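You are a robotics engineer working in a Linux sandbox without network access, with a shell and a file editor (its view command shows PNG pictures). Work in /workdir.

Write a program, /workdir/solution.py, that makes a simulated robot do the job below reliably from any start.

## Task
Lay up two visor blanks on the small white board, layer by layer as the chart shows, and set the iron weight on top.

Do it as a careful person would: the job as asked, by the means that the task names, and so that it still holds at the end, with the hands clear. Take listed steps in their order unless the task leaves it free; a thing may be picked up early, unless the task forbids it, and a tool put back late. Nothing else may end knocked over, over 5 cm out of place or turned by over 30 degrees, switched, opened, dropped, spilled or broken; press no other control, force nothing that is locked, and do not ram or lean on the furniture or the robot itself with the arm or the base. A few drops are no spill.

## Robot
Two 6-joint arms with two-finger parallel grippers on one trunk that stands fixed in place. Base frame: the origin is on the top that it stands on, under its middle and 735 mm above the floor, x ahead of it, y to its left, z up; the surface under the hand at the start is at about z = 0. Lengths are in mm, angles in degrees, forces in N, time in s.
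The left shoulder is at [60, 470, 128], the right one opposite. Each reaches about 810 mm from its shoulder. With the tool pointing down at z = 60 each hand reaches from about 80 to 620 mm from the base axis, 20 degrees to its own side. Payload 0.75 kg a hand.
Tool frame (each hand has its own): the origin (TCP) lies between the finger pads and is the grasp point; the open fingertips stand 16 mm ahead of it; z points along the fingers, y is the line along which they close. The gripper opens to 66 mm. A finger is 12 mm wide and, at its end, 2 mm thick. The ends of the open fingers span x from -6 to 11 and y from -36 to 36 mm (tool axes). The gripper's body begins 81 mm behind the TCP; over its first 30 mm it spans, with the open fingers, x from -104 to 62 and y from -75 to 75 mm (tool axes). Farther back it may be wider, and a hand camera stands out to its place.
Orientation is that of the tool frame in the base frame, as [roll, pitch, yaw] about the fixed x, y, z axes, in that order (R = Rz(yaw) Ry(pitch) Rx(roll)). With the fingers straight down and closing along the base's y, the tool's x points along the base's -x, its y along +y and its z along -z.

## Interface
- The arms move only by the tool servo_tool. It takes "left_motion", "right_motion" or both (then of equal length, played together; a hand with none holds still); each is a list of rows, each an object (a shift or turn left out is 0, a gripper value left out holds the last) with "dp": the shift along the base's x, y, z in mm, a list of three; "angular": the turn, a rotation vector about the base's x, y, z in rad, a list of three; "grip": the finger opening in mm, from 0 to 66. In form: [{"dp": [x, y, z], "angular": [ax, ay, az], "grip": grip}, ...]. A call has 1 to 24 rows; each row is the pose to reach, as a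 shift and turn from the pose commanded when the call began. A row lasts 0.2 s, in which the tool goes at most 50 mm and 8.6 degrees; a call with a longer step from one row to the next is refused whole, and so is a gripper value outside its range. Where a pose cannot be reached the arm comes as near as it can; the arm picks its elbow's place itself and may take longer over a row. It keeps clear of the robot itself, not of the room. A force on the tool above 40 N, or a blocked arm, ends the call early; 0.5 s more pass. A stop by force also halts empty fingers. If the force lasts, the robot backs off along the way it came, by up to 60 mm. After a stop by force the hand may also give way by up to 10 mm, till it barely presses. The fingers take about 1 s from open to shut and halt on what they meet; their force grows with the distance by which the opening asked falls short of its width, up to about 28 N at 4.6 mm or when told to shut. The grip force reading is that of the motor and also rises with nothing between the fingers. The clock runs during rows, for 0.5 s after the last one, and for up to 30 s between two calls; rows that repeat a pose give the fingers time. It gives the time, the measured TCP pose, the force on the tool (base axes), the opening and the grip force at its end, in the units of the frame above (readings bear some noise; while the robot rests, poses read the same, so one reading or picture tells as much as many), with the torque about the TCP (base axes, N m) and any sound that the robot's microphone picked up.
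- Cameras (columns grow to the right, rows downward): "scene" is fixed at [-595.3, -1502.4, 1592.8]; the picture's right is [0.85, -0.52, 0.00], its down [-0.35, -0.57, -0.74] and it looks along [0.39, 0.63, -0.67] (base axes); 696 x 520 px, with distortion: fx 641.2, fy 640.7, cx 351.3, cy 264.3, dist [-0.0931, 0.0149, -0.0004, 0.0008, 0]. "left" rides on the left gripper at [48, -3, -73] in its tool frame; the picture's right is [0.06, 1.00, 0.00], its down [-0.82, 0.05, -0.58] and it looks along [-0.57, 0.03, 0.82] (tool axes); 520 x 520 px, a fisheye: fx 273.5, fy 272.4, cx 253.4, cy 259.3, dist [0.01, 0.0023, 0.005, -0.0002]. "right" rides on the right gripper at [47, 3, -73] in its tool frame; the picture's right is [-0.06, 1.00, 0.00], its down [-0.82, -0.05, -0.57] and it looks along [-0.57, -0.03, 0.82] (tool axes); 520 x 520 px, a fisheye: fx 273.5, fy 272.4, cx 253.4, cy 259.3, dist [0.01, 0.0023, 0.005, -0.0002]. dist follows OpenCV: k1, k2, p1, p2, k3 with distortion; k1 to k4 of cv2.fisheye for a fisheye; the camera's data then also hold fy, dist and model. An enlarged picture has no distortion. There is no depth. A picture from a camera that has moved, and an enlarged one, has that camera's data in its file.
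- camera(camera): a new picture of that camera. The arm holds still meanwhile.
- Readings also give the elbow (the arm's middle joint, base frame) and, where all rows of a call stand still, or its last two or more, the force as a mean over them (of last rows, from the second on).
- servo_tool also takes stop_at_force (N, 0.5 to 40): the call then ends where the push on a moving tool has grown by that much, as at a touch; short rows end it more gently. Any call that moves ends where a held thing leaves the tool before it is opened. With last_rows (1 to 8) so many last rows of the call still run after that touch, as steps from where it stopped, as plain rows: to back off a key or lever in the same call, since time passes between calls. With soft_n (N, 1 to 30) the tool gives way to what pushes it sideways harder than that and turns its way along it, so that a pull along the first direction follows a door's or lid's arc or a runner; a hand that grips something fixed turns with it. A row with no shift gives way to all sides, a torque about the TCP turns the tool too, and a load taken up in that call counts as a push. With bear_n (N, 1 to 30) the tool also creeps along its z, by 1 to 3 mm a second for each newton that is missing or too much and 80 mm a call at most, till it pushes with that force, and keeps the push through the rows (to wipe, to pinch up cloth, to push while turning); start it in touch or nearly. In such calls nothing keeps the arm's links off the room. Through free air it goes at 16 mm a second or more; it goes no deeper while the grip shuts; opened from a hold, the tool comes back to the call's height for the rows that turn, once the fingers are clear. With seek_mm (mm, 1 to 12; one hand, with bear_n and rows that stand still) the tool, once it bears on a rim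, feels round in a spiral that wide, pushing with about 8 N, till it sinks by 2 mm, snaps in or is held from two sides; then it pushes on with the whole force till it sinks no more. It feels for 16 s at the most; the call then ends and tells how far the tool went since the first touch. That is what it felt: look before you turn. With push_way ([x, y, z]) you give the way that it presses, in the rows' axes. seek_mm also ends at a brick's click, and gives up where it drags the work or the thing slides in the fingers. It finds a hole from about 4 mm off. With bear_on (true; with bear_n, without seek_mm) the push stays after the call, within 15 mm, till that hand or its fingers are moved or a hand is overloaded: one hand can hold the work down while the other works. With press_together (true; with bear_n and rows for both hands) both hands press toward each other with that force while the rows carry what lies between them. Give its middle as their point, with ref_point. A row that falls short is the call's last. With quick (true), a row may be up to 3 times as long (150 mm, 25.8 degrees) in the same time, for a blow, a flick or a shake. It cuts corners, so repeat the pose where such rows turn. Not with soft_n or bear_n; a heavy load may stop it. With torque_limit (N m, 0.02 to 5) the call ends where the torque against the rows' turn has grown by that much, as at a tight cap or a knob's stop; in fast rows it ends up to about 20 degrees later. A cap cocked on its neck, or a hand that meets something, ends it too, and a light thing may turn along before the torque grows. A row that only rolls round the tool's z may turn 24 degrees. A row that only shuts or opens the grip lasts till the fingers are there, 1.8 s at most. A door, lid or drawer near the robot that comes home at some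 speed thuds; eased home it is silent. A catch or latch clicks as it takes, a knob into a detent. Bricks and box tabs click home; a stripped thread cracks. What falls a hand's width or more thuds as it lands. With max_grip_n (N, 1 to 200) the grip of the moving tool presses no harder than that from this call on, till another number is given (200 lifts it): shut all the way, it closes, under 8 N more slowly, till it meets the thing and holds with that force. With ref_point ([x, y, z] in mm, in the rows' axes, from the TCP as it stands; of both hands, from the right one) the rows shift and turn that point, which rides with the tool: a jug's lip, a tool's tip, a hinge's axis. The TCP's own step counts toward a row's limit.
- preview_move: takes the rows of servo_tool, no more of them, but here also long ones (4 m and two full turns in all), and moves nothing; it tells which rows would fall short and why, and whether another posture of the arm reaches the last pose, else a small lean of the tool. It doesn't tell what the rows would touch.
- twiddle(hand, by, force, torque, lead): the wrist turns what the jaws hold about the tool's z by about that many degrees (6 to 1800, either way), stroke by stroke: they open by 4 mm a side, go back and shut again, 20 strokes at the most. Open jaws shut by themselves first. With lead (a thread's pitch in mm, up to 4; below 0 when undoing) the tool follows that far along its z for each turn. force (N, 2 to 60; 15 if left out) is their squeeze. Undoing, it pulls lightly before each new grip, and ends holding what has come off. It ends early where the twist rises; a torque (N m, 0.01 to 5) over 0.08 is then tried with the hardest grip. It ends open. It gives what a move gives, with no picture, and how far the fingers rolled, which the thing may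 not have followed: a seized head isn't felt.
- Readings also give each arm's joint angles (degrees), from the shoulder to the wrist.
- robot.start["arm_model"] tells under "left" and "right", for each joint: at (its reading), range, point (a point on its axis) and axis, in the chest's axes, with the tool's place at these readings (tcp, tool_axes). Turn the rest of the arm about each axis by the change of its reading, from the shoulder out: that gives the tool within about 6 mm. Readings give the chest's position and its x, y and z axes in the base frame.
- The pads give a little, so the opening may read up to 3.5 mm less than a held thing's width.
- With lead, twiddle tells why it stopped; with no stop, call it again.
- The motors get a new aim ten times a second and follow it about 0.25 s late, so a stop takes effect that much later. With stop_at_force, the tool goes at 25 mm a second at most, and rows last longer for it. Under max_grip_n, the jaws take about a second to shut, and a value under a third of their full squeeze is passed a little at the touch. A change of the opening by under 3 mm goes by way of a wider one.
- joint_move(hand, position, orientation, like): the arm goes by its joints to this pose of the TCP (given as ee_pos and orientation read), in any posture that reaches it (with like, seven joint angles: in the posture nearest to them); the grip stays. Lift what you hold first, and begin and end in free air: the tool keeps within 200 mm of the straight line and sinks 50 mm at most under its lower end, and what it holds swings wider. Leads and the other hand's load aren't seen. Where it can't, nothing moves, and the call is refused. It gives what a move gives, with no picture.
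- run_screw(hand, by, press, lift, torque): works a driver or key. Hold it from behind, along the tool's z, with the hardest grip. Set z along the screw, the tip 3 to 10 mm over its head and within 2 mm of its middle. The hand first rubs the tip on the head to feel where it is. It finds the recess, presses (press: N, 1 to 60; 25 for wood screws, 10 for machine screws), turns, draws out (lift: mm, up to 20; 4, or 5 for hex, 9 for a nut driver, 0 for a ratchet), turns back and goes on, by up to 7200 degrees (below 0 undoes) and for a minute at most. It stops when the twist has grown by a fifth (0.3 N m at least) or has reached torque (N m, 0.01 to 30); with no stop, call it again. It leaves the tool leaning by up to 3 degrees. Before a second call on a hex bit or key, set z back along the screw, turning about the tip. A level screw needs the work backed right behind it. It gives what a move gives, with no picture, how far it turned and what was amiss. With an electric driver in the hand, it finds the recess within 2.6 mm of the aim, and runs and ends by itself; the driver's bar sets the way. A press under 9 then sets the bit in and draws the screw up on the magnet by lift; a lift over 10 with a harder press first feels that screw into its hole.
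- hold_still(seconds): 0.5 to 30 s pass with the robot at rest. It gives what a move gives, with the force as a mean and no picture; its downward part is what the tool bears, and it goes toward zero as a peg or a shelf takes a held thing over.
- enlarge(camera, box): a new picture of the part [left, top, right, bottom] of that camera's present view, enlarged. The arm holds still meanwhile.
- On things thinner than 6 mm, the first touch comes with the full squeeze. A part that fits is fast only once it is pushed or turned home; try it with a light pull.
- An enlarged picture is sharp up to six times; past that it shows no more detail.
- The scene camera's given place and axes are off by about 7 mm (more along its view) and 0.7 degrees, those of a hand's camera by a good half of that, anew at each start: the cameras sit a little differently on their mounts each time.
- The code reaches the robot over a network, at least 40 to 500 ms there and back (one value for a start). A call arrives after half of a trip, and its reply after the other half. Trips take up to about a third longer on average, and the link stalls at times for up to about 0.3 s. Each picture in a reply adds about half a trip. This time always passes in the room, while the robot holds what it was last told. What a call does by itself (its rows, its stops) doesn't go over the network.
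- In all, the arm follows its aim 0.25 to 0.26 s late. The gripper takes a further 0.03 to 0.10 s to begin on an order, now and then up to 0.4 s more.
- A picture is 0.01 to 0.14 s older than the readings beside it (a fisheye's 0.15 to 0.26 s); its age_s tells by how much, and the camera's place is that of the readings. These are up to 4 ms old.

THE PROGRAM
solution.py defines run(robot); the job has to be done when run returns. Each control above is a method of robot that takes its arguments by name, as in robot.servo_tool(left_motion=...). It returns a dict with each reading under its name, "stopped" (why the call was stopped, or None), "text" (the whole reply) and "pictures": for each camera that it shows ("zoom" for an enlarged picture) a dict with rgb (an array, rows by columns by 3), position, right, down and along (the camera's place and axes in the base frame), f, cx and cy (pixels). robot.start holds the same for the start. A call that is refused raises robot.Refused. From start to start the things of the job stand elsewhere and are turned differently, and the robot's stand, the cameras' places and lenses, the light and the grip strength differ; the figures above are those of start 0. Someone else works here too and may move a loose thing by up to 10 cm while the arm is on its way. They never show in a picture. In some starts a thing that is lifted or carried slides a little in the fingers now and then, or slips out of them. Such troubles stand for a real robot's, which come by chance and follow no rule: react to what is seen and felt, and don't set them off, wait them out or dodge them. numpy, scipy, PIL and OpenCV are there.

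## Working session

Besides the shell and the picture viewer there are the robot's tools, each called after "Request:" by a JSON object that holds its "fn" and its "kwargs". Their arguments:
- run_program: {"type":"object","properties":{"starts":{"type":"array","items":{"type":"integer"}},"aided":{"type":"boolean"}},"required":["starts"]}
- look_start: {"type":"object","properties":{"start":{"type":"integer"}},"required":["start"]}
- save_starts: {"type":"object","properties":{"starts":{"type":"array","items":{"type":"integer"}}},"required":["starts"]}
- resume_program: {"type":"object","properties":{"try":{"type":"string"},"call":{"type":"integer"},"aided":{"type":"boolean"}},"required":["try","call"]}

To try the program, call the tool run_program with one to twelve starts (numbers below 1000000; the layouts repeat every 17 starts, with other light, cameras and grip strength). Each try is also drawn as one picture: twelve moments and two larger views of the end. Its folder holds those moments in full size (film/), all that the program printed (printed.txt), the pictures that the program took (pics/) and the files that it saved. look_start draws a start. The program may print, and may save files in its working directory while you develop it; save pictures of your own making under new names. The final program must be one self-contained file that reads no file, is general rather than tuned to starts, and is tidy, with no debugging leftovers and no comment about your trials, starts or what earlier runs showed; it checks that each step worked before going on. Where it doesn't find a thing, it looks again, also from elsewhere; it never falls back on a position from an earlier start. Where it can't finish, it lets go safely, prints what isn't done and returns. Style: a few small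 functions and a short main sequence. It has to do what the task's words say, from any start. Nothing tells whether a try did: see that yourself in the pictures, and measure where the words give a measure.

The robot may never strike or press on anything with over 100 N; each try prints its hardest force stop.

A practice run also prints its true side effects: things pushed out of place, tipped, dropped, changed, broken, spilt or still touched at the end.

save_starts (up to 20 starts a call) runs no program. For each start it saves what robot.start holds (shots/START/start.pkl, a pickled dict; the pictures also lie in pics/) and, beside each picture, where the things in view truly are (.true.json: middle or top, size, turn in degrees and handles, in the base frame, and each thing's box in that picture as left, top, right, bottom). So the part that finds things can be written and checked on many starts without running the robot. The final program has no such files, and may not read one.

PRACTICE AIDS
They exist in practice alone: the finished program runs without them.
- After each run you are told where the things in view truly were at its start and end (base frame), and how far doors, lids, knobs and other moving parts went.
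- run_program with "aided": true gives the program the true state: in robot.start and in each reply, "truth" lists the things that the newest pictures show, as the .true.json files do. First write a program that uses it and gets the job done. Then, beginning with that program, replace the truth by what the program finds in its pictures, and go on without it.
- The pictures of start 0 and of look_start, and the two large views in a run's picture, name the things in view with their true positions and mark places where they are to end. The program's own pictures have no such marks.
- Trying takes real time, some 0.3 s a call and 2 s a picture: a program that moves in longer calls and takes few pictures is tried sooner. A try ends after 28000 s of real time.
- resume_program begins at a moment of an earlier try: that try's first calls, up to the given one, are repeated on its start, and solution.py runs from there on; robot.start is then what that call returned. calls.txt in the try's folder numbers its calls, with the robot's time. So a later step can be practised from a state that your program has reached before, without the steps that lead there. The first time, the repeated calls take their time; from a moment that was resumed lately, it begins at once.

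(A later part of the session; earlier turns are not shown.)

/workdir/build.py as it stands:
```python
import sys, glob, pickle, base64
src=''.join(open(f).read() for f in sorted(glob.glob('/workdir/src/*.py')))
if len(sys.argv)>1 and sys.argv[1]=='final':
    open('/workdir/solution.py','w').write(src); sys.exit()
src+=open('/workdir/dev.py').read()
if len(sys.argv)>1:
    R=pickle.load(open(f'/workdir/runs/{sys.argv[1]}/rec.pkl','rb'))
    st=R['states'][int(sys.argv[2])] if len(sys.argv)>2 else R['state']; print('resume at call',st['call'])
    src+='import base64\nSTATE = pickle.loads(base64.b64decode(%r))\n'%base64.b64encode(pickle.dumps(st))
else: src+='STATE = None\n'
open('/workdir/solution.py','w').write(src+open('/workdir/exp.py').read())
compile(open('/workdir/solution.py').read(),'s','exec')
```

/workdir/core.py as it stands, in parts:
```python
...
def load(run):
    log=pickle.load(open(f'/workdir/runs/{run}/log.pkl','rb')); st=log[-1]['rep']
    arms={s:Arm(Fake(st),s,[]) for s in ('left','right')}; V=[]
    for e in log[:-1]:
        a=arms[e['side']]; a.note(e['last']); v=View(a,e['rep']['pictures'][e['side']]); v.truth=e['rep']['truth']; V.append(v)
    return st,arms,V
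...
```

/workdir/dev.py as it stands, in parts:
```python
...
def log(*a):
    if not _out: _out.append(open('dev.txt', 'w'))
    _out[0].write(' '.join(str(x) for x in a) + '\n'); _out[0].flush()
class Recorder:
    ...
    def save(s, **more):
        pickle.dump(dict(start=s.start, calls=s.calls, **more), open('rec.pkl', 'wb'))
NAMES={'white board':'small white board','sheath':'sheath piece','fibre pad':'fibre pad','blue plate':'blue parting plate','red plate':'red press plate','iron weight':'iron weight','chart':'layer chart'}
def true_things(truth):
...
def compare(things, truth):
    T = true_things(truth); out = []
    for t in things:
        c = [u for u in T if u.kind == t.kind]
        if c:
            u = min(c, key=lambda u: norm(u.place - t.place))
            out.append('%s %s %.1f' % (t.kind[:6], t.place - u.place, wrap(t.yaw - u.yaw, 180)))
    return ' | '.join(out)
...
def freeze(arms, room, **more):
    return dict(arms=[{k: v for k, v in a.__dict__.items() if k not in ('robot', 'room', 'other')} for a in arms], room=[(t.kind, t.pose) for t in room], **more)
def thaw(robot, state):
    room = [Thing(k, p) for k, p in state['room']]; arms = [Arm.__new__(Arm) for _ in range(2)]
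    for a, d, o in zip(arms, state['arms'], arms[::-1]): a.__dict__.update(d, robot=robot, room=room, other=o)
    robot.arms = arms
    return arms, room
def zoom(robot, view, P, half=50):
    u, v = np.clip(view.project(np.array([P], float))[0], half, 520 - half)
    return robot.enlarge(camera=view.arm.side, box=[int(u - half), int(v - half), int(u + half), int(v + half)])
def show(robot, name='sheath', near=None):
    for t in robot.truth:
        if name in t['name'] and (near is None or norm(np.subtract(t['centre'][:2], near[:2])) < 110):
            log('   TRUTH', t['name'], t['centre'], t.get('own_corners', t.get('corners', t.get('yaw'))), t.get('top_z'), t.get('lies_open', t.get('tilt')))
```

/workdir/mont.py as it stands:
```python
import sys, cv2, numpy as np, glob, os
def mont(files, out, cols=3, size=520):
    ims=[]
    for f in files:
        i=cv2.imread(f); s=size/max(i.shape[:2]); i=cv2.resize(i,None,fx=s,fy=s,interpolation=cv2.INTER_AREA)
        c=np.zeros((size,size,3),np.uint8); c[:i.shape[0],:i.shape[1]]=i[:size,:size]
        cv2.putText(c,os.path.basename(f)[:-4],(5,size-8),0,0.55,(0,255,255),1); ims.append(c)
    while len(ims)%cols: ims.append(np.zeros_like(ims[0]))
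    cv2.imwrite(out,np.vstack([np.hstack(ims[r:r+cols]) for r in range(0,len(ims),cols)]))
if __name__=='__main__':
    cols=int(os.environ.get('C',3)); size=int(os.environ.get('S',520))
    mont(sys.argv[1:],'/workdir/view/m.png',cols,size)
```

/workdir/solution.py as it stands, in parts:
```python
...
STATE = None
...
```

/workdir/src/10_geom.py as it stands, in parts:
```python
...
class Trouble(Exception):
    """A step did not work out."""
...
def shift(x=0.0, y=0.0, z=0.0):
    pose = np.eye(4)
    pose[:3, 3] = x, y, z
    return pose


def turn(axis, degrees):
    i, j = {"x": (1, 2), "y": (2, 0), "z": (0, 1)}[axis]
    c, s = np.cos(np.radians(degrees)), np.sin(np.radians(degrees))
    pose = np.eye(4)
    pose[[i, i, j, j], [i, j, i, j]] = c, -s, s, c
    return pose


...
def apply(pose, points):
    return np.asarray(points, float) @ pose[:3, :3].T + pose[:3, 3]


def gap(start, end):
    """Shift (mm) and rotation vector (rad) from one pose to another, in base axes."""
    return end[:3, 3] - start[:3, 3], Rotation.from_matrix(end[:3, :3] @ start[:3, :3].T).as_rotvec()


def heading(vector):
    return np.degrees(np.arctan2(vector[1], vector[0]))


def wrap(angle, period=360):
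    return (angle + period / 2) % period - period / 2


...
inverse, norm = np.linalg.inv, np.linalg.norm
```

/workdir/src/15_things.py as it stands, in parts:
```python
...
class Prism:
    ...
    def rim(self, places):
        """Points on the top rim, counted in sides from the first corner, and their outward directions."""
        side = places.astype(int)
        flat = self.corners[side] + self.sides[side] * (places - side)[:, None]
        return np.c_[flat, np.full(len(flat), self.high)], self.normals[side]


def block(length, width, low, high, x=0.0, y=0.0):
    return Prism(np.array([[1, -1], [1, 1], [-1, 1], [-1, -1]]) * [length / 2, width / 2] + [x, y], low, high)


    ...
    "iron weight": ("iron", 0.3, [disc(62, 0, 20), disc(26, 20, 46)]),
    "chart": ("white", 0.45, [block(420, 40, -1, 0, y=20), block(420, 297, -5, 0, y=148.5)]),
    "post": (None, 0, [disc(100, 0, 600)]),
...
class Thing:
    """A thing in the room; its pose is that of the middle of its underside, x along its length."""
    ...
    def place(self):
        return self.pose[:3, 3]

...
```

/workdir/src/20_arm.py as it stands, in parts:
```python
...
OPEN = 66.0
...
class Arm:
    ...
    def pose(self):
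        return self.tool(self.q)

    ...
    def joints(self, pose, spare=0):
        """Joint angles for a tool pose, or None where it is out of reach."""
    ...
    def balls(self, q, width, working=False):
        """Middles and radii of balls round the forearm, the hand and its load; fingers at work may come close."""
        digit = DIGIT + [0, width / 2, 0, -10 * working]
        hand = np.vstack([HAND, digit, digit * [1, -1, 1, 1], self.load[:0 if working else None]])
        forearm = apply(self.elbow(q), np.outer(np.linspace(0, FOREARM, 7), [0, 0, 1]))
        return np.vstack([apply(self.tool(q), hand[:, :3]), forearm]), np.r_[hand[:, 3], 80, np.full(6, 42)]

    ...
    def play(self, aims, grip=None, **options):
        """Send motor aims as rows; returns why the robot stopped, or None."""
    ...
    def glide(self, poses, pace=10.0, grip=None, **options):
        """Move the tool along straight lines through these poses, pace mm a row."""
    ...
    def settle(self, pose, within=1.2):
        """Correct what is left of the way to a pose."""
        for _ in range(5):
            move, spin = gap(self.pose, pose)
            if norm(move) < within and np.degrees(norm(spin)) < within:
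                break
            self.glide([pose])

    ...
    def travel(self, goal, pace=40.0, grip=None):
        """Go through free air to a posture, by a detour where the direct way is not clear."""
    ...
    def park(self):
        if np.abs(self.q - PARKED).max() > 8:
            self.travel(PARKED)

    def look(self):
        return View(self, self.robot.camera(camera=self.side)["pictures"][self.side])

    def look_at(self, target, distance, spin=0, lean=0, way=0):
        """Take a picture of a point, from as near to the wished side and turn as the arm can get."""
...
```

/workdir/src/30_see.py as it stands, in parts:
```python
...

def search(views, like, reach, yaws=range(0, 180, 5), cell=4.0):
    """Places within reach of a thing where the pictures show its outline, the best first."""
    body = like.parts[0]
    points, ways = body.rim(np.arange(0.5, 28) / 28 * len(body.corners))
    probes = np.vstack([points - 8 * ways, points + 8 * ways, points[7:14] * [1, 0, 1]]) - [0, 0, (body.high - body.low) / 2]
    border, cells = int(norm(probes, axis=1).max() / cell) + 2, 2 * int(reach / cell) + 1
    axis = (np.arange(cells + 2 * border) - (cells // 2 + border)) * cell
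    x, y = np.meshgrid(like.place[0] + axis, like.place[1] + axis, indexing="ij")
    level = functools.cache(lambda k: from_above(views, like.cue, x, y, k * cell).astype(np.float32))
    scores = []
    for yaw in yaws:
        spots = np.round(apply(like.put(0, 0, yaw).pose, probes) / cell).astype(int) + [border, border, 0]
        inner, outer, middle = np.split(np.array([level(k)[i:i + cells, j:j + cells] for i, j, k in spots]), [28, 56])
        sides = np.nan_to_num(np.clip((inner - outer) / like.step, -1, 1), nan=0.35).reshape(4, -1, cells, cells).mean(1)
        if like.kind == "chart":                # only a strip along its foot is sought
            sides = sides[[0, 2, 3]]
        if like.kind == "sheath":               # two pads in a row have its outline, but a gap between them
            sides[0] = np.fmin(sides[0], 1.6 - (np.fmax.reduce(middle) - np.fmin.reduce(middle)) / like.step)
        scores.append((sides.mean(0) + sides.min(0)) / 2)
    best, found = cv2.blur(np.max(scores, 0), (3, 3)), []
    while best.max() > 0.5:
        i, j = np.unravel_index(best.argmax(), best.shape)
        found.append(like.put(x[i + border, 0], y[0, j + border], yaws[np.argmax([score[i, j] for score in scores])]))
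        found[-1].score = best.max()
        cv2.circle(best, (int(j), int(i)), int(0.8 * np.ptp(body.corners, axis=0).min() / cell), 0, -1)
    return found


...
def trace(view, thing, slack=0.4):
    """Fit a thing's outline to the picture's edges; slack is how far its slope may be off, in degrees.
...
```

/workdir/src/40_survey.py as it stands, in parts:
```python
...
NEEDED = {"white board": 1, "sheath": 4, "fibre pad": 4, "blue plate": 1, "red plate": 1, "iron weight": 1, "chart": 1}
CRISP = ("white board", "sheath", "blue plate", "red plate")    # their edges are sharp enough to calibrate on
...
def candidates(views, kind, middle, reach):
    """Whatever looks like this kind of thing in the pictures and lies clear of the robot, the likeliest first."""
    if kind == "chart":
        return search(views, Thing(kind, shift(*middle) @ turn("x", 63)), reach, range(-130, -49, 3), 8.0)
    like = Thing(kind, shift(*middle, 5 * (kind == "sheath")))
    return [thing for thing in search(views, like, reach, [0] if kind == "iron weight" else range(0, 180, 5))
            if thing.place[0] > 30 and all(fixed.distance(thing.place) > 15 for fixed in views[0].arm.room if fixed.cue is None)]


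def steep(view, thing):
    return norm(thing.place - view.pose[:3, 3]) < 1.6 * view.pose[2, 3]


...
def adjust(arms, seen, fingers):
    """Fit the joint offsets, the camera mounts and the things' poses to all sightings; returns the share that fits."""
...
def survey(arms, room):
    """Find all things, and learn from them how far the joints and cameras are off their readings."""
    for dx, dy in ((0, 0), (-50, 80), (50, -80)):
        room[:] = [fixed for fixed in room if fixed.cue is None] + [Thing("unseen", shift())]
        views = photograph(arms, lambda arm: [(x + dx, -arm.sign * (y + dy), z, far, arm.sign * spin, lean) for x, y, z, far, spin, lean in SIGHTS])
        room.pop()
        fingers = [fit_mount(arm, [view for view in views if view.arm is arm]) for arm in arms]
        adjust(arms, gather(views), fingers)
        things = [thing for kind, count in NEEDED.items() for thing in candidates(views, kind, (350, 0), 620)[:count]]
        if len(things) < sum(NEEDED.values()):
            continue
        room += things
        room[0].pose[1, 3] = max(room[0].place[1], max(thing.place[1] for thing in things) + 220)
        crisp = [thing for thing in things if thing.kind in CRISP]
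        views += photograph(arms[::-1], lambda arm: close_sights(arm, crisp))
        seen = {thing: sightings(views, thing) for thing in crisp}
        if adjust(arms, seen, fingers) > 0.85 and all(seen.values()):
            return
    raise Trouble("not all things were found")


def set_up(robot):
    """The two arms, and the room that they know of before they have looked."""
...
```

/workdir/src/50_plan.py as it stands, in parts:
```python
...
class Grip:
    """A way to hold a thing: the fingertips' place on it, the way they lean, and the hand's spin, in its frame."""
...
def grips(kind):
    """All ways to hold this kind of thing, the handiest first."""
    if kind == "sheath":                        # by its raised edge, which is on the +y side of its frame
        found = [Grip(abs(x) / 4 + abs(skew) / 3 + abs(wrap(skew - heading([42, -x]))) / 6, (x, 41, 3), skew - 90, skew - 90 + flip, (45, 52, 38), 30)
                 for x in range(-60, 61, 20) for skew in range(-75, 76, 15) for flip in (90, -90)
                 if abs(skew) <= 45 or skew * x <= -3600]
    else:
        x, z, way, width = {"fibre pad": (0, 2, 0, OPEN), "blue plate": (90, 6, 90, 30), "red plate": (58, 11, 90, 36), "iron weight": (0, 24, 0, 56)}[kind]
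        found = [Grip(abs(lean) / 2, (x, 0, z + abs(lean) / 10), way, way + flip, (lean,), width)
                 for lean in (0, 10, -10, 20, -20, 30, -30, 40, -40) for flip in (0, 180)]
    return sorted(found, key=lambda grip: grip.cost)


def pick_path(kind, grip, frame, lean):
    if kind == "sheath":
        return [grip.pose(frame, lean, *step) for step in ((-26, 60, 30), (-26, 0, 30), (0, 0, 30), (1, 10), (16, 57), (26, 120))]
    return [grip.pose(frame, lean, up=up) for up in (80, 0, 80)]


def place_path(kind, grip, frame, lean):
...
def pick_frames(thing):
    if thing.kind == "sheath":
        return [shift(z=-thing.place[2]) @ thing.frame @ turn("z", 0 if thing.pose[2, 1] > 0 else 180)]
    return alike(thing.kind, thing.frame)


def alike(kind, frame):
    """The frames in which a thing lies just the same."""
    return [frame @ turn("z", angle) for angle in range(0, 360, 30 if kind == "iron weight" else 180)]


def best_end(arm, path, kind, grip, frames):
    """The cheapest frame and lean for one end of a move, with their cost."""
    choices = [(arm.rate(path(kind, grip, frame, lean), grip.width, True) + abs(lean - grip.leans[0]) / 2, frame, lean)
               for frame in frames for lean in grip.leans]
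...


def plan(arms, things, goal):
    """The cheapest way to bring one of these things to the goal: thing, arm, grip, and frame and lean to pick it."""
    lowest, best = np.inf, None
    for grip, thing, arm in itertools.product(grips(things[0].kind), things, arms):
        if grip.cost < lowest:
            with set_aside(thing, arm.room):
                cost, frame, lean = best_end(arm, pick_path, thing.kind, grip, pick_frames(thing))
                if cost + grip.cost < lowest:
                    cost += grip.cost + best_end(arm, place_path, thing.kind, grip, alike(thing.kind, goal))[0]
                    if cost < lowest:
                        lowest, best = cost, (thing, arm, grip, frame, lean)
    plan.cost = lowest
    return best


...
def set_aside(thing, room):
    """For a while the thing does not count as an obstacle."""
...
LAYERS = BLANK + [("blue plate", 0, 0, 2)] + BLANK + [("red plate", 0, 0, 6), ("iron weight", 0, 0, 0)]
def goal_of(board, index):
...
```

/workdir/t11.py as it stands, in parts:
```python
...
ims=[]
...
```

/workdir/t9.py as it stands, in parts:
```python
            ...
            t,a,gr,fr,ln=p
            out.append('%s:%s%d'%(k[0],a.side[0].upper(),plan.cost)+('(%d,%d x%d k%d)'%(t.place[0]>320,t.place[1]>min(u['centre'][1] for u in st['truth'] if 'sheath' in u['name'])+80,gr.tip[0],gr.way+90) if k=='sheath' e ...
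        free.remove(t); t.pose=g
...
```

View /workdir/view/m.png

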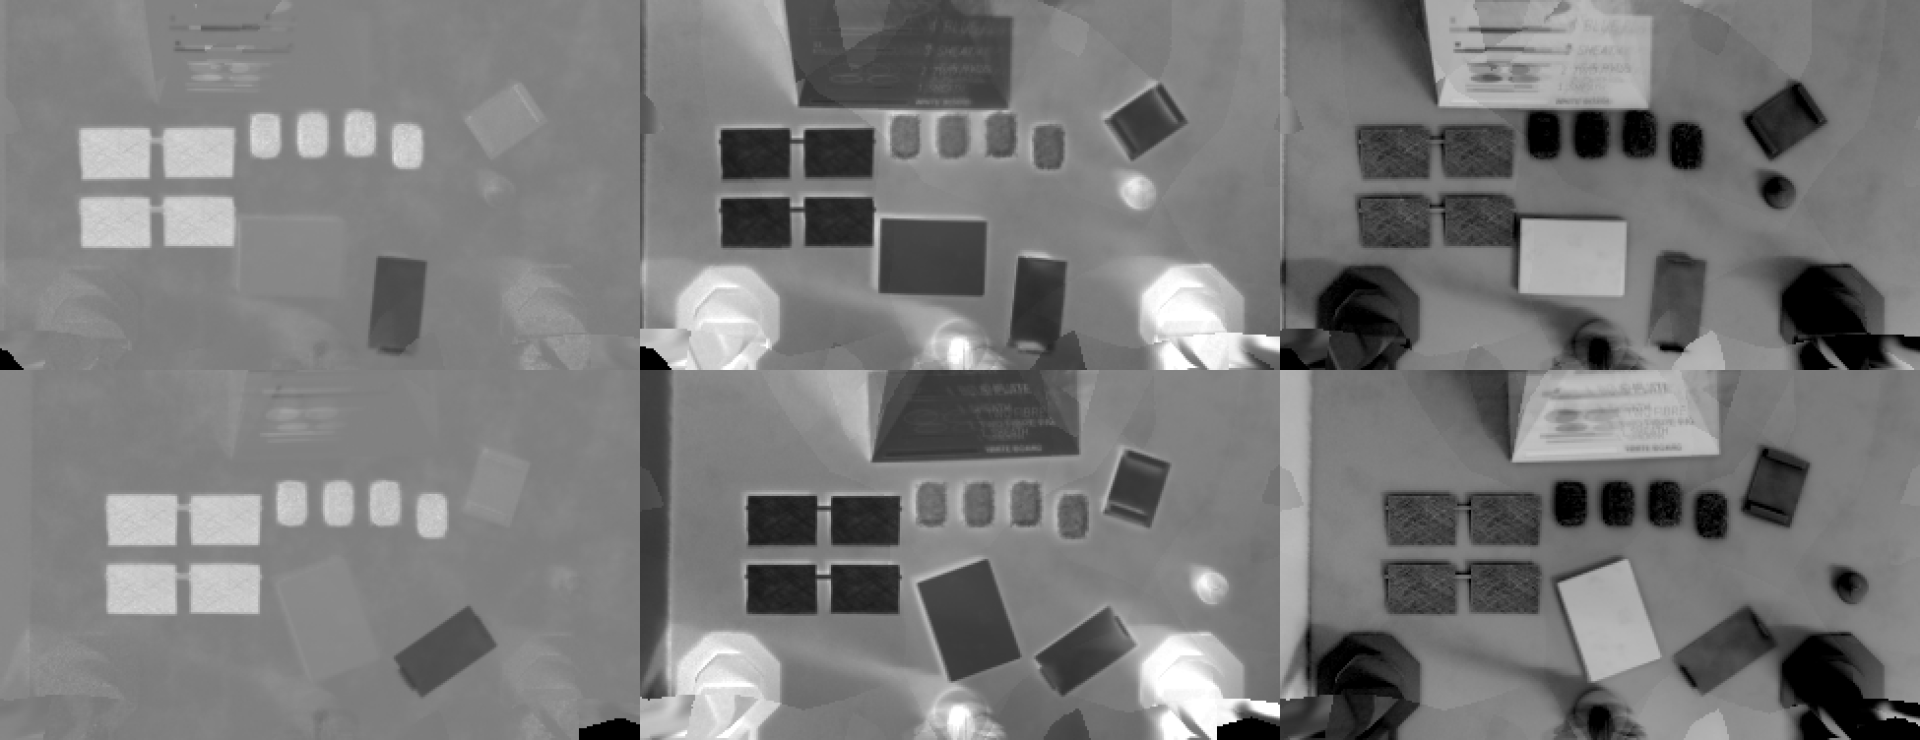

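```bash
cd /workdir && python3 - <<'E'
import re
def sub(f,a,b,n=1):
    s=open(f).read(); assert a in s,(f,a); open(f,'w').write(s.replace(a,b) if n==0 else s.replace(a,b,n))
sub('src/40_survey.py','''        return search(views, Thing(kind, shift(*middle) @ turn("x", 63)), reach, range(-130, -49, 3), 8.0)
''','''        feet = search(views, Thing(kind, shift(*middle)), reach, range(-120, -59, 2), 5.0, 14)
        return [Thing(kind, foot.pose @ turn("x", 63)) for foot in feet if foot.place[0] > 300]
''')
sub('src/30_see.py','cell=4.0):','cell=4.0, blur=8):')
sub('src/30_see.py','points - 8 * ways, points + 8 * ways','points - blur * ways, points + blur * ways')
sub('src/15_things.py','block(420, 40, -1, 0, y=20)','block(420, 32, -1, 0, y=16)')
E
cat > ed.py <<'E'
def sub(f,a,b):
    f='/workdir/'+f; s=open(f).read(); assert s.count(a)==1,(f,s.count(a),a); open(f,'w').write(s.replace(a,b))
E
sed -i "s/print(run,ch.place,.*/t0=time.time(); print(run,ch.place,ch.yaw,[('%.2f'%t.score,t.place,t.yaw) for t in search(first,Thing('chart',shift(350,0)),620,range(-120,-59,2),5.0,14)],time.time()-t0)/" t11.py; python3 t11.py 011_start6 011_start3 009_start2 007_start4 008_start2
```

```text
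011_start6 [488.01 116.68   0.  ] -91.0 [('0.84', array([495., 110.,   0.]), np.float64(-88.0)), ('0.68', array([480., 135.,   0.]), np.float64(-94.0)), ('0.64', array([505., 145.,   0.]), np.float64(-104.0)), ('0.63', array([450., 150.,   0.]), np.float64(-84.0)), ('0.63', array([ 60., -30.,   0.]), np.float64(-104.0)), ('0.61', array([-250., -560.,    0.]), np.float64(-59.99999999999999)), ('0.60', array([ 95., 160.,   0.]), np.float64(-84.0)), ('0.59', array([ -80., -300.,    0.]), np.float64(-88.0)), ('0.59', array([ -95., -215.,    0.]), np.float64(-104.0)), ('0.59', array([495., -85.,   0.]), np.float64(-100.0)), ('0.58', array([540., 145.,   0.]), np.float64(-106.0)), ('0.56', array([ 470., -130.,    0.]), np.float64(-86.0)), ('0.55', array([-95., 195.,   0.]), np.float64(-92.0)), ('0.55', array([525.,  30.,   0.]), np.float64(-116.00000000000001)), ('0.54', array([ 460., -215.,    0.]), np.float64(-86.0)), ('0.53', array([495.,  75.,   0.]), np.float64(-70.0)), ('0.53', array([100., 110.,   0.]), np.float64(-112.0)), ('0.53', array([520.,  65.,   0.]), np.float64(-68.0)), ('0.52', array([-190., -275.,    0.]), np.float64(-119.99999999999999)), ('0.52', array([ -55., -275.,    0.]), np.float64(-80.0)), ('0.51', array([-200., -505.,    0.]), np.float64(-72.0)), ('0.51', array([ 195., -160.,    0.]), np.float64(-62.0)), ('0.51', array([545.,  50.,   0.]), np.float64(-59.99999999999999)), ('0.51', array([580., 195.,   0.]), np.float64(-119.99999999999999)), ('0.50', array([ 485., -200.,    0.]), np.float64(-80.0)), ('0.50', array([-270., -580.,    0.]), np.float64(-66.0))] 0.3182241916656494
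011_start3 [525.06 -27.35   0.  ] -88.0 [('1.00', array([530., -30.,   0.]), np.float64(-88.0)), ('0.70', array([515.,   0.,   0.]), np.float64(-116.00000000000001)), ('0.65', array([ -95., -215.,    0.]), np.float64(-100.0)), ('0.62', array([490.,  -5.,   0.]), np.float64(-116.00000000000001)), ('0.60', array([ -85., -300.,    0.]), np.float64(-86.0)), ('0.57', array([525., -60.,   0.]), np.float64(-64.0)), ('0.56', array([630., -35.,   0.]), np.float64(-119.99999999999999)), ('0.53', array([235., 390.,   0.]), np.float64(-59.99999999999999)), ('0.53', array([540.,  -5.,   0.]), np.float64(-62.0)), ('0.53', array([-155.,  -75.,    0.]), np.float64(-68.0)), ('0.52', array([605., -40.,   0.]), np.float64(-112.0)), ('0.52', array([335.,  95.,   0.]), np.float64(-78.0)), ('0.52', array([ -95., -180.,    0.]), np.float64(-88.0)), ('0.52', array([ 20., 310.,   0.]), np.float64(-112.0)), ('0.52', array([-220.,   65.,    0.]), np.float64(-100.0)), ('0.51', array([470., -60.,   0.]), np.float64(-62.0)), ('0.51', array([555., -35.,   0.]), np.float64(-76.0)), ('0.50', array([500., -65.,   0.]), np.float64(-59.99999999999999)), ('0.50', array([ 585., -110.,    0.]), np.float64(-116.00000000000001)), ('0.50', array([295.,  90.,   0.]), np.float64(-68.0)), ('0.50', array([670., -20.,   0.]), np.float64(-90.0))] 0.3171210289001465
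009_start2 [485.01  51.32   0.  ] -89.0 [('0.96', array([495.,  55.,   0.]), np.float64(-90.0)), ('0.68', array([470.,  60.,   0.]), np.float64(-98.0)), ('0.67', array([620.,  60.,   0.]), np.float64(-90.0)), ('0.62', array([295., 145.,   0.]), np.float64(-102.0)), ('0.62', array([ 115., -525.,    0.]), np.float64(-116.00000000000001)), ('0.61', array([210., -75.,   0.]), np.float64(-88.0)), ('0.59', array([575.,  55.,   0.]), np.float64(-92.0)), ('0.57', array([-205.,   65.,    0.]), np.float64(-100.0)), ('0.56', array([ 110., -555.,    0.]), np.float64(-116.00000000000001)), ('0.56', array([585.,  90.,   0.]), np.float64(-119.99999999999999)), ('0.55', array([ 15., 310.,   0.]), np.float64(-112.0)), ('0.55', array([-270., -185.,    0.]), np.float64(-100.0)), ('0.54', array([265., 145.,   0.]), np.float64(-108.0)), ('0.53', array([550.,  60.,   0.]), np.float64(-104.0)), ('0.53', array([655.,  55.,   0.]), np.float64(-104.0)), ('0.52', array([-150.,  -75.,    0.]), np.float64(-70.0)), ('0.52', array([525., -60.,   0.]), np.float64(-118.00000000000001)), ('0.52', array([520.,  45.,   0.]), np.float64(-80.0)), ('0.51', array([-215.,  -85.,    0.]), np.float64(-90.0)), ('0.50', array([ 150., -120.,    0.]), np.float64(-70.0)), ('0.50', array([230.,  70.,   0.]), np.float64(-118.00000000000001)), ('0.50', array([320., 140.,   0.]), np.float64(-92.0)), ('0.50', array([460., -60.,   0.]), np.float64(-106.0))] 0.2649669647216797
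007_start4 [504.53 151.03   0.  ] -96.00000000000001 [('0.99', array([510., 155.,   0.]), np.float64(-98.0)), ('0.81', array([485., 165.,   0.]), np.float64(-104.0)), ('0.72', array([-270., -535.,    0.]), np.float64(-64.0)), ('0.64', array([-210.,   55.,    0.]), np.float64(-104.0)), ('0.61', array([135., 190.,   0.]), np.float64(-84.0)), ('0.58', array([-220., -490.,    0.]), np.float64(-70.0)), ('0.57', array([ -10., -605.,    0.]), np.float64(-119.99999999999999)), ('0.57', array([-245., -540.,    0.]), np.float64(-68.0)), ('0.55', array([515., 130.,   0.]), np.float64(-70.0)), ('0.54', array([-225., -445.,    0.]), np.float64(-66.0)), ('0.53', array([535., 100.,   0.]), np.float64(-62.0)), ('0.52', array([595., 150.,   0.]), np.float64(-90.0)), ('0.51', array([ 270., -170.,    0.]), np.float64(-119.99999999999999)), ('0.51', array([ -80., -210.,    0.]), np.float64(-104.0)), ('0.51', array([-200., -620.,    0.]), np.float64(-116.00000000000001)), ('0.50', array([490., 135.,   0.]), np.float64(-76.0))] 0.266512393951416
008_start2 [485.01  51.32   0.  ] -89.0 [('0.98', array([490.,  50.,   0.]), np.float64(-88.0)), ('0.66', array([465.,  60.,   0.]), np.float64(-96.00000000000001)), ('0.66', array([615.,  45.,   0.]), np.float64(-90.0)), ('0.61', array([290., 145.,   0.]), np.float64(-102.0)), ('0.61', array([205., -75.,   0.]), np.float64(-90.0)), ('0.61', array([-225., -345.,    0.]), np.float64(-110.0)), ('0.60', array([ 115., -520.,    0.]), np.float64(-114.00000000000001)), ('0.56', array([ 115., -565.,    0.]), np.float64(-112.0)), ('0.56', array([715.,  55.,   0.]), np.float64(-110.0)), ('0.56', array([ 15., 310.,   0.]), np.float64(-110.0)), ('0.55', array([555.,  60.,   0.]), np.float64(-102.0)), ('0.54', array([-270.,  -75.,    0.]), np.float64(-104.0)), ('0.54',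 array([655.,  50.,   0.]), np.float64(-88.0)), ('0.53', array([515.,  35.,   0.]), np.float64(-72.0)), ('0.53', array([590.,  50.,   0.]), np.float64(-106.0)), ('0.52', array([-145.,  -75.,    0.]), np.float64(-68.0)), ('0.52', array([315., 140.,   0.]), np.float64(-92.0)), ('0.51', array([460., -60.,   0.]), np.float64(-104.0)), ('0.51', array([260., 145.,   0.]), np.float64(-110.0)), ('0.51', array([ 145., -120.,    0.]), np.float64(-68.0))] 0.3072831630706787
```

```bash
cd /workdir && python3 - <<'E'
from ed import sub
sub('src/40_survey.py','foot.pose @ turn("x", 63)','foot.pose @ shift(y=-5) @ turn("x", 63)')
sub('src/40_survey.py','''        things = [thing for kind, count in NEEDED.items() for thing in candidates(views, kind, (350, 0), 620)[:count]]
''','''        things = likeliest(views, NEEDED)
''')
sub('src/40_survey.py','''        if adjust(arms, seen, fingers) > 0.85 and all(seen.values()):
            return
''','''        if adjust(arms, seen, fingers) > 0.85 and all(seen.values()):
            others = likeliest(views, [kind for kind in NEEDED if kind not in CRISP])
            room[-len(things):] = crisp + others
            if len(crisp + others) == len(things):
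                return
''')
sub('src/40_survey.py','''def steep(view, thing):''','''def likeliest(views, kinds):
    return [thing for kind in kinds for thing in candidates(views, kind, (350, 0), 620)[:NEEDED[kind]]]


def steep(view, thing):''')
sub('src/20_arm.py','-10 * working','-5 * working')
sub('src/50_plan.py','''                 if abs(skew) <= 45 or skew * x <= -3600]
''','''                 if abs(skew) <= 45 or skew * x <= -3600]
        found += [Grip(50 + abs(skew) / 3, (63 * end, 8, 1.5), way, way + flip, (45, 52, 38), 30)
                  for end in (1, -1) for skew in (0, 15, -15) for way in [90 + 90 * end + skew] for flip in (90, -90)]
''')
sub('src/50_plan.py','''        if grip.cost < lowest:
            with set_aside(thing, arm.room):
                cost, frame, lean = best_end(arm, pick_path, thing.kind, grip, pick_frames(thing))
                if cost + grip.cost < lowest:
                    cost += grip.cost + best_end''','''        cost = grip.cost - thing.place[0] * (thing.kind == "sheath")    # the far sheets may need the room of the first layers
        if cost < lowest:
            with set_aside(thing, arm.room):
                more, frame, lean = best_end(arm, pick_path, thing.kind, grip, pick_frames(thing))
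                if cost + more < lowest:
                    cost += more + best_end''')
sub('t9.py',"a.side[0].upper(),plan.cost)","a.side[0].upper(),plan.cost+t.place[0]*(k=='sheath'))")
E
python3 t9.py 0 1 2 3 4 5 6 7 8 > /tmp/a.txt & python3 t9.py 9 10 11 12 13 14 15 16 > /tmp/b.txt; wait; cat /tmp/a.txt /tmp/b.txt
```

```text
0 [214. -32.] -119 s:L61(1,1 x-40 k45) f:R38/30 f:R45/-20 s:L51(1,0 x-60 k60) b:R14/0 s:L48(0,1 x0 k-30) f:L39/-20 f:R47/20 s:L45(0,0 x0 k-30) r:R5/0 i:R0/0 12s
1 [241.  46.] -90 s:L42(1,1 x0 k15) f:R38/30 f:L45/20 s:L47(1,0 x-60 k45) b:R14/0 s:L29(0,0 x0 k15) f:L39/20 f:R46/-20 s:L26(0,1 x0 k15) r:R5/0 i:R5/10 7s
2 [275.  40.] -90 s:L47(1,1 x0 k30) f:R38/-30 f:L45/-20 s:L58(1,0 x-60 k75) b:R14/0 s:L30(0,0 x0 k-15) f:R39/-20 f:L47/10 s:L26(0,1 x0 k-15) r:R5/0 i:R5/10 7s
3 [193. -16.] -161 s:L57(1,1 x20 k-30) f:R38/30 f:L45/-20 s:L69(1,0 x-63 k90) b:R14/0 s:L36(0,1 x20 k-30) f:R39/20 f:R46/20 s:L37(0,0 x0 k-30) r:R5/0 i:R0/0 9s
4 [246. 180.] 178 s:L37(1,1 x0 k0) f:L38/30 f:L45/20 s:L56(1,0 x-60 k60) b:L14/0 s:L20(0,0 x0 k0) f:L41/0 f:R48/30 s:L15(0,1 x0 k0) r:R20/-40 i:R21/40 5s
5 [227.  31.] -164 s:L50(1,1 x-20 k30) f:R38/30 f:R45/-20 s:L71(1,0 x-63 k90) b:R15/0 s:L35(0,0 x0 k-15) f:R39/-20 f:L46/20 s:L29(0,1 x0 k-15) r:R5/0 i:R0/0 8s
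6 [183.  57.] -92 s:L45(1,1 x0 k15) f:L38/30 f:L45/-20 s:L74(1,0 x63 k255) b:R14/0 s:L23(0,0 x0 k0) f:NONE f:R46/20 s:L22(0,1 x0 k0) r:R5/0 i:R0/0 5s
7 [248.  35.] 107 s:L41(1,1 x0 k0) f:L38/30 f:L45/20 s:L78(1,0 x-63 k75) b:R14/0 s:L20(0,0 x0 k0) f:R39/20 f:R46/-20 s:L17(0,1 x0 k0) r:R5/0 i:R0/0 5s
8 [245.  98.] -92 s:L39(1,1 x0 k0) f:L38/30 f:L45/20 s:L47(1,0 x-60 k45) b:L14/0 s:L22(0,0 x0 k0) f:L42/30 f:R46/20 s:L19(0,1 x0 k0) r:R5/0 i:R10/20 5s
9 [211. -22.] 57 s:L68(1,1 x60 k0) f:R38/-30 f:L45/20 s:L51(1,0 x-60 k60) b:R14/0 s:L49(0,1 x0 k-30) f:L39/20 f:R46/20 s:L46(0,0 x0 k-30) r:R5/0 i:R0/0 13s
10 [289.  52.] -84 s:L49(1,1 x-20 k30) f:R38/30 f:L45/-20 s:L70(1,0 x-63 k90) b:R14/0 s:L29(0,0 x0 k15) f:R39/30 f:L46/-10 s:L26(0,1 x0 k-15) r:R5/0 i:R5/10 7s
11 [230.  36.] -101 s:L47(1,1 x0 k30) f:L38/30 f:L45/20 s:L37(1,0 x-40 k30) b:R14/0 s:L35(0,0 x0 k30) f:R39/20 f:R46/-20 s:L30(0,1 x0 k30) r:R5/0 i:R0/0 8s
12 [251.  58.] -88 s:L42(1,1 x0 k15) f:L38/30 f:R45/20 s:L57(1,0 x-60 k60) b:R14/0 s:L28(0,0 x0 k15) f:L39/-20 f:R46/20 s:L25(0,1 x0 k15) r:R5/0 i:R5/10 7s
13 [188. -51.] 62 s:L60(1,1 x-40 k45) f:R38/30 f:R45/-20 s:L50(1,0 x-60 k45) b:R14/0 s:L53(0,0 x-40 k45) f:R39/20 f:L46/20 s:L47(0,1 x20 k-30) r:R5/0 i:R0/0 13s
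14 [242.  53.] -81 s:L39(1,1 x0 k0) f:L38/30 f:R45/20 s:L74(1,0 x-63 k75) b:R14/0 s:L24(0,0 x0 k0) f:R39/20 f:L46/20 s:L22(0,1 x0 k0) r:R5/0 i:R5/10 6s
15 [198.  12.] 28 s:L55(1,1 x20 k15) f:R38/-30 f:R45/-20 s:L69(1,0 x-63 k90) b:R14/0 s:L36(0,0 x0 k0) f:L39/-20 f:L46/-20 s:L30(0,1 x0 k0) r:R5/0 i:R0/0 8s
16 [283.  34.] -84 s:L48(1,1 x-20 k30) f:L38/-30 f:R45/-20 s:L72(1,0 x-63 k90) b:R14/0 s:L30(0,0 x0 k15) f:R39/-20 f:L46/-10 s:L29(0,1 x0 k15) r:R5/0 i:R5/10 7s
```

```bash
cd /workdir && cat > src/60_do.py <<'E'


# ---------------------------------------------------------------- handling

def creep(arm, pose, pace=4.0, grip=None):
    """Go to a pose near the things, slowly and ready to stop at a touch."""
    stopped = arm.glide([pose], pace, grip)
    if stopped:
        raise Trouble("the %s hand was stopped: %s" % (arm.side, stopped))
    arm.settle(pose)


def take(arm, thing, grip, frame, lean):
    """From above it, grip a thing and lift it."""
    path = pick_path(thing.kind, grip, frame, lean)[1:]
    if thing.kind == "sheath":
        low, under, shut, *up = path
        arm.glide([shift(z=9) @ low], grip=grip.width)
        creep(arm, low)
        creep(arm, under)
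        note("under", arm, under)
        arm.glide([shut], 1.5, grip=0)
        arm.play([arm.aim] * 2, 0)
        note("shut", arm, shut)
        held = inverse(grip.pose(frame, 98)) @ frame
    else:
        down, *up = path
        arm.glide([shift(z=25) @ down], grip=grip.width)
        creep(arm, down)
        note("down", arm, down)
        arm.play([arm.aim] * 7, 0)
        note("shut", arm, down)
        held = inverse(arm.pose) @ frame
    corners = np.vstack([part.rim(np.arange(8) / 8 * len(part.corners))[0] for part in thing.parts[:1]])
    arm.load = np.c_[apply(held, corners), np.full(8, 5)]
    arm.glide(up, 8)
    note("up", arm, up[-1])


def put(arm, thing, grip, frame, lean):
    """Bring the held thing to its place and let go of it."""
    above, *path = place_path(thing.kind, grip, frame, lean)
    arm.travel(arm.joints(above), 30)
    arm.settle(above)
    note("above", arm, above)
    arm.load = arm.load[:0]
    if thing.kind == "sheath":
        *down, low, loose, out, away = path
        arm.glide(down, 6)
        note("lowered", arm, down[-1])
        creep(arm, low)
        note("low", arm, low)
        arm.glide([loose], 1.5, grip=16)
        note("loose", arm, loose)
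        arm.glide([out], 3)
        note("out", arm, out)
    else:
        down, away = path
        arm.glide([shift(z=15) @ down])
        creep(arm, down)
        note("down", arm, down)
        arm.play([arm.aim] * 4, min(arm.width + 12, OPEN))
    arm.glide([away])
    note("away", arm, away)
E
cat >> dev.py <<'E'
G = dict(zoom=True, look=())
def note(tag, arm, pose):
    robot = arm.robot; rep = robot.calls[-1]['rep']
    log('  ', tag, len(robot.calls), 'err', gap(pose, arm.pose)[0], np.degrees(gap(pose, arm.pose)[1]), 'w', arm.width, rep.get(arm.side + '_wrist_force'), rep.get(arm.side + '_grip_force'))
    if tag in G['look']: arm.look()
    if G.get('eye') is not None and tag in G['zoom']:
        zoom(robot, G['eye'], apply(arm.pose, [0, 0, 45]), 90); show(robot, G['name'], arm.pose[:3, 3])
def off_goal(robot, kind, goal):
    c = [u for u in true_things(robot.truth) if u.kind == kind]
    if not c: return 'unseen'
    u = min(c, key=lambda u: norm(u.place - goal[:3, 3])); d = inverse(goal) @ u.pose
    return 'off goal %s yaw %.1f tilt %.1f' % (d[:3, 3], wrap(heading(d[:, 0]), 180), np.degrees(np.arccos(d[2, 2])))
E
cat > exp.py <<'E'
def run(robot):
    robot = Recorder(robot); arms, room = thaw(robot, STATE); states = []; base = STATE['call']
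    try:
        board = [t for t in room if t.kind == 'white board'][0]
        for index in range(STATE.get('index', 0), 4):
            kind = LAYERS[index][0]; goal = goal_of(board, index)
            things = [t for t in room if t.kind == kind and t.place[2] < 14]
            for a in arms: a.park()
            thing, arm, grip, frame, lean = plan(arms, things, goal)
            log(index, kind, arm.side, thing.place, grip.tip, grip.way, grip.spin, lean)
            G.update(look=('up', 'above', 'lowered', 'low', 'away') if kind == 'sheath' else ('down', 'above', 'away'), name=NAMES[kind], zoom=())
            arm.travel(arm.joints(pick_path(kind, grip, frame, lean)[0]), grip=OPEN)
            view = arm.look(); fitted, _, share = trace(view, thing)
            log('  trace', share, compare([thing], robot.truth), compare([fitted], robot.truth))
            room.remove(thing)
            take(arm, thing, grip, frame, lean)
            cost, frame, lean = best_end(arm, place_path, kind, grip, alike(kind, goal)); log('  place', cost, lean)
            if kind == 'sheath':
                G['eye'] = arm.other.look_at(goal[:3, 3], 380, 0, 50, 0); G['zoom'] = ('above', 'lowered', 'low', 'loose', 'out', 'away')
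            put(arm, thing, grip, frame, lean); G['eye'] = None
            log('  ', off_goal(robot, kind, goal))
            thing.pose = goal; room.append(thing)
            states.append(freeze(arms, room, call=base + len(robot.calls), index=index + 1))
    except Exception:
        log(traceback.format_exc())
    robot.save(states=states)
E
python3 build.py 011_start3
```

```text
resume at call 74
```

Request:
{"fn": "resume_program", "kwargs": {"try": "011_start3", "call": 74, "aided": true}}

```text
start 3: the program ran to its end; ended at 219 s after 13 calls; force stops 0; side effects: none; picture: runs/012_start3/film.png
truly, at the start (base frame, mm): sheath piece middle [255.0, 195.0, 7.0], its own corners [[305.0, 126.0, 12.0], [305.0, 265.0, 12.0], [207.0, 266.0, 1.0], [206.0, 124.0, 1.0]], 100% lying open; sheath piece middle [255.0, 365.0, 7.0], its own corners [[305.0, 295.0, 12.0], [304.0, 435.0, 12.0], [205.0, 435.0, 1.0], [204.0, 294.0, 1.0]], 100% lying open; sheath piece middle [395.0, 195.0, 7.0], its own corners [[445.0, 124.0, 12.0], [443.0, 264.0, 12.0], [346.0, 264.0, 1.0], [346.0, 125.0, 1.0]], 100% lying open; sheath piece middle [395.0, 365.0, 7.0], its own corners [[445.0, 295.0, 12.0], [444.0, 434.0, 12.0], [344.0, 436.0, 1.0], [344.0, 295.0, 1.0]], 100% lying open; fibre pad middle [430.0, 60.0, 7.0]; fibre pad middle [430.0, -35.0, 7.0]; fibre pad middle [430.0, -130.0, 7.0]; fibre pad middle [405.0, -226.0, 7.0]; blue parting plate middle [130.0, -252.0, 11.0], turned -55.0 degrees; red press plate middle [463.0, -356.0, 13.0], turned -18.0 degrees; iron weight middle [259.0, -508.0, 23.0], turned -70.0 degrees; small white board middle [193.0, -16.0, 8.0], turned -161.0 degrees; layer chart middle [621.0, -24.0, 133.0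], turned -88.0 degrees
truly, at the end (base frame, mm): sheath piece middle [255.0, 195.0, 7.0], its own corners [[305.0, 126.0, 12.0], [305.0, 265.0, 12.0], [207.0, 266.0, 1.0], [206.0, 124.0, 1.0]], 100% lying open; sheath piece middle [255.0, 365.0, 7.0], its own corners [[305.0, 295.0, 12.0], [304.0, 435.0, 12.0], [205.0, 435.0, 1.0], [204.0, 294.0, 1.0]], 100% lying open; sheath piece middle [395.0, 195.0, 7.0], its own corners [[445.0, 124.0, 12.0], [444.0, 264.0, 11.0], [346.0, 264.0, 1.0], [346.0, 125.0, 1.0]], 100% lying open; sheath piece middle [421.0, 313.0, 10.0], its own corners [[454.0, 234.0, 15.0], [486.0, 369.0, 11.0], [389.0, 394.0, 7.0], [356.0, 257.0, 6.0]], 100% lying open; fibre pad middle [430.0, 60.0, 7.0]; fibre pad middle [430.0, -35.0, 7.0]; fibre pad middle [430.0, -130.0, 7.0]; fibre pad middle [405.0, -226.0, 7.0]; blue parting plate middle [130.0, -252.0, 11.0], turned -55.0 degrees; red press plate middle [463.0, -356.0, 13.0], turned -18.0 degrees; iron weight middle [259.0, -508.0, 23.0], turned -70.0 degrees; small white board middle [193.0, -16.0, 8.0], turned -161.0 degrees; layer chart middle [621.0, -24.0, 133.0], turned -88.0 degrees
```

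```bash
cd /workdir && cat runs/012*/dev.txt; ls runs/012*/pics | grep png | tr '\n' ' '
```

```text
0 sheath left [395.9 363.8   5.1] (20, 41, 3) -120 -30 38
  trace 0.8888888888888888 sheath [ 1.5 -1.2 -0.4] -0.4 sheath [ 3.1 -1.9  1.5] -0.4
   under 6 err [ 0.1  0.3 -0.1] [-0.  -0.1  0. ] w 30.1 [8.5, -2.5, -3.3] 0.1
   shut 8 err [-0.2 -1.5  1.4] [ 0.3 -0.  -0.2] w 2.2 [-11.4, 4.7, 1.1] 31.9
   up 9 err [ 0.9  2.7 -1.4] [ 0.   0.1 -0.2] w 1.9 [-1.0, 1.2, -5.9] 32.4
  place 15.733710145422677 45
   !! call 13 stopped in row 6 (left hand): the held thing left the tool; the commanded pose is now the measured one t: 218.9
left_ee_pos: [414.0, 304.8, 141.1]
left_orientation: [-150.3, -6.0, 66.3]
left_wrist_force: [-11.7, 5.8, -3.4]
left_moment: [-0.13, -0.14, 0.0]
left_grip_width: 0.0
left_grip_force: 24.7
left_joint angles: [26.9, 28.3, 0.0, 71.5, -4.0, 110.3, -85.7]
left_elbow: [233.0, 382.1, 363.8]
right_e
Traceback (most recent call last):
  File "solution.py", line 895, in run
    put(arm, thing, grip, frame, lean); G['eye'] = None
    ~~~^^^^^^^^^^^^^^^^^^^^^^^^^^^^^^^
  File "solution.py", line 776, in put
    arm.travel(arm.joints(above), 30)
    ~~~~~~~~~~^^^^^^^^^^^^^^^^^^^^^^^
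  File "solution.py", line 330, in travel
    raise Trouble("the %s arm was stopped: %s" % (self.side, stopped))
<run_path>.Trouble: the left arm was stopped: stopped in row 6 (left hand): the held thing left the tool; the commanded pose is now the measured one

098_left.png 107_left.png 109_right.png 
```

```bash
cd /workdir && cat runs/012_start3/calls.txt | tail -15 | cut -c1-200; ls runs/012_start3/film; C=3 S=520 python3 mont.py runs/012_start3/pics/*.png
```

```text
73 186.8 s camera
74 190.5 s servo_tool
75 198.3 s servo_tool
76 198.5 s camera
77 200.4 s servo_tool
78 201.8 s servo_tool
79 203.9 s servo_tool
80 204.8 s servo_tool
81 207.2 s servo_tool
82 208.3 s servo_tool
83 212.1 s servo_tool
84 212.3 s camera
85 216.4 s servo_tool
86 216.6 s camera
87 218.9 s servo_tool
00_0s.png
01_13s.png
02_28s.png
03_44s.png
04_59s.png
05_74s.png
06_111s.png
07_134s.png
08_152s.png
09_170s.png
10_198s.png
11_219s.png
```

View /workdir/view/m.png

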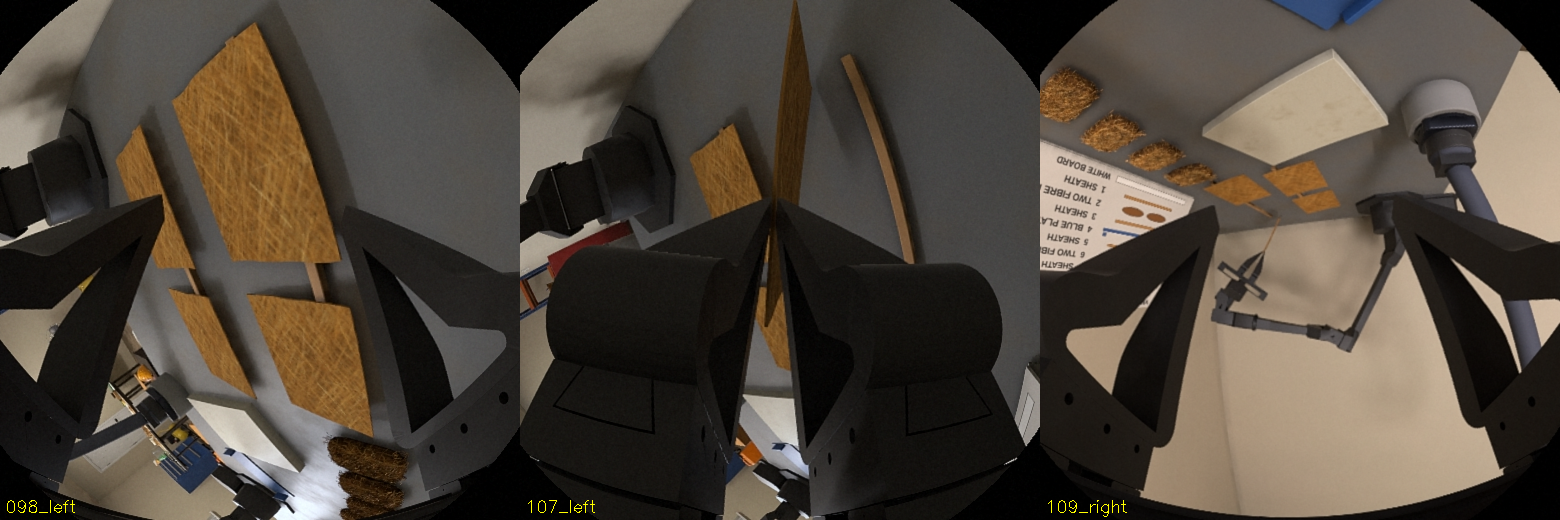

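```bash
cd /workdir && cat >> dev.py <<'E'
def in_hand(arm, kind='sheath'):
    u = min((t for t in arm.robot.truth if t['name'] == NAMES[kind]), key=lambda t: norm(t['centre'] - arm.pose[:3, 3]))
    return str(apply(inverse(arm.pose), u['own_corners'] if 'own_corners' in u else [u['centre']]).round().tolist())
E
cat > exp.py <<'E'
def run(robot):
    robot = Recorder(robot); arms, room = thaw(robot, STATE); states = []; base = STATE['call']
    try:
        board = [t for t in room if t.kind == 'white board'][0]
        index = 0
        kind = LAYERS[index][0]; goal = goal_of(board, index)
        things = [t for t in room if t.kind == kind and t.place[2] < 14]
        thing, arm, grip, frame, lean = plan(arms, things, goal)
        arm.travel(arm.joints(pick_path(kind, grip, frame, lean)[0]), grip=OPEN)
        room.remove(thing)
        take(arm, thing, grip, frame, lean)
        for i in range(3):
            arm.look(); log(in_hand(arm), arm.width); arm.play([arm.aim] * 20)
        cost, frame, lean = best_end(arm, place_path, kind, grip, alike(kind, goal))
        q = arm.joints(place_path(kind, grip, frame, lean)[0]); q0 = arm.q; log(q0, q)
        for part in np.linspace(0, 0.5, 6)[1:]:
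            arm.travel(q0 + part * (q - q0), 10); arm.look(); log(arm.pose[:3, 3], in_hand(arm), arm.width)
    except Exception:
        log(traceback.format_exc())
    robot.save(states=states)
E
python3 build.py 011_start3
```

```text
resume at call 74
```

Request:
{"fn": "resume_program", "kwargs": {"try": "011_start3", "call": 74, "aided": true}}

```text
start 3: the program ran to its end; ended at 242 s after 24 calls; force stops 0; side effects: lay ply is still touched; picture: runs/013_start3/film.png
truly, at the start (base frame, mm): sheath piece middle [255.0, 195.0, 7.0], its own corners [[305.0, 126.0, 12.0], [305.0, 265.0, 12.0], [207.0, 266.0, 1.0], [206.0, 124.0, 1.0]], 100% lying open; sheath piece middle [255.0, 365.0, 7.0], its own corners [[305.0, 295.0, 12.0], [304.0, 435.0, 12.0], [205.0, 435.0, 1.0], [204.0, 294.0, 1.0]], 100% lying open; sheath piece middle [395.0, 195.0, 7.0], its own corners [[445.0, 124.0, 12.0], [443.0, 264.0, 12.0], [346.0, 264.0, 1.0], [346.0, 125.0, 1.0]], 100% lying open; sheath piece middle [395.0, 365.0, 7.0], its own corners [[445.0, 295.0, 12.0], [444.0, 434.0, 12.0], [344.0, 436.0, 1.0], [344.0, 295.0, 1.0]], 100% lying open; fibre pad middle [430.0, 60.0, 7.0]; fibre pad middle [430.0, -35.0, 7.0]; fibre pad middle [430.0, -130.0, 7.0]; fibre pad middle [405.0, -226.0, 7.0]; blue parting plate middle [130.0, -252.0, 11.0], turned -55.0 degrees; red press plate middle [463.0, -356.0, 13.0], turned -18.0 degrees; iron weight middle [259.0, -508.0, 23.0], turned -70.0 degrees; small white board middle [193.0, -16.0, 8.0], turned -161.0 degrees; layer chart middle [621.0, -24.0, 133.0], turned -88.0 degrees
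truly, at the end (base frame, mm): sheath piece middle [243.0, 181.0, 8.0], its own corners [[280.0, 104.0, 9.0], [303.0, 239.0, 26.0], [209.0, 260.0, 4.0], [182.0, 120.0, 1.0]], 100% lying open; sheath piece middle [255.0, 365.0, 7.0], its own corners [[305.0, 295.0, 12.0], [304.0, 435.0, 12.0], [205.0, 435.0, 1.0], [204.0, 294.0, 1.0]], 100% lying open; sheath piece middle [395.0, 195.0, 7.0], its own corners [[445.0, 124.0, 12.0], [443.0, 264.0, 12.0], [346.0, 264.0, 1.0], [346.0, 125.0, 1.0]], 100% lying open; sheath piece middle [314.0, 160.0, 43.0], its own corners [[337.0, 86.0, 80.0], [329.0, 219.0, 99.0], [293.0, 236.0, 7.0], [282.0, 96.0, 1.0]], 56% lying open; fibre pad middle [430.0, 60.0, 7.0]; fibre pad middle [430.0, -35.0, 7.0]; fibre pad middle [430.0, -130.0, 7.0]; fibre pad middle [405.0, -226.0, 7.0]; blue parting plate middle [130.0, -252.0, 11.0], turned -55.0 degrees; red press plate middle [463.0, -356.0, 13.0], turned -18.0 degrees; iron weight middle [259.0, -508.0, 23.0], turned -70.0 degrees; small white board middle [193.0, -16.0, 8.0], turned -161.0 degrees; layer chart middle [621.0, -24.0, 133.0], turned -88.0 degrees
```

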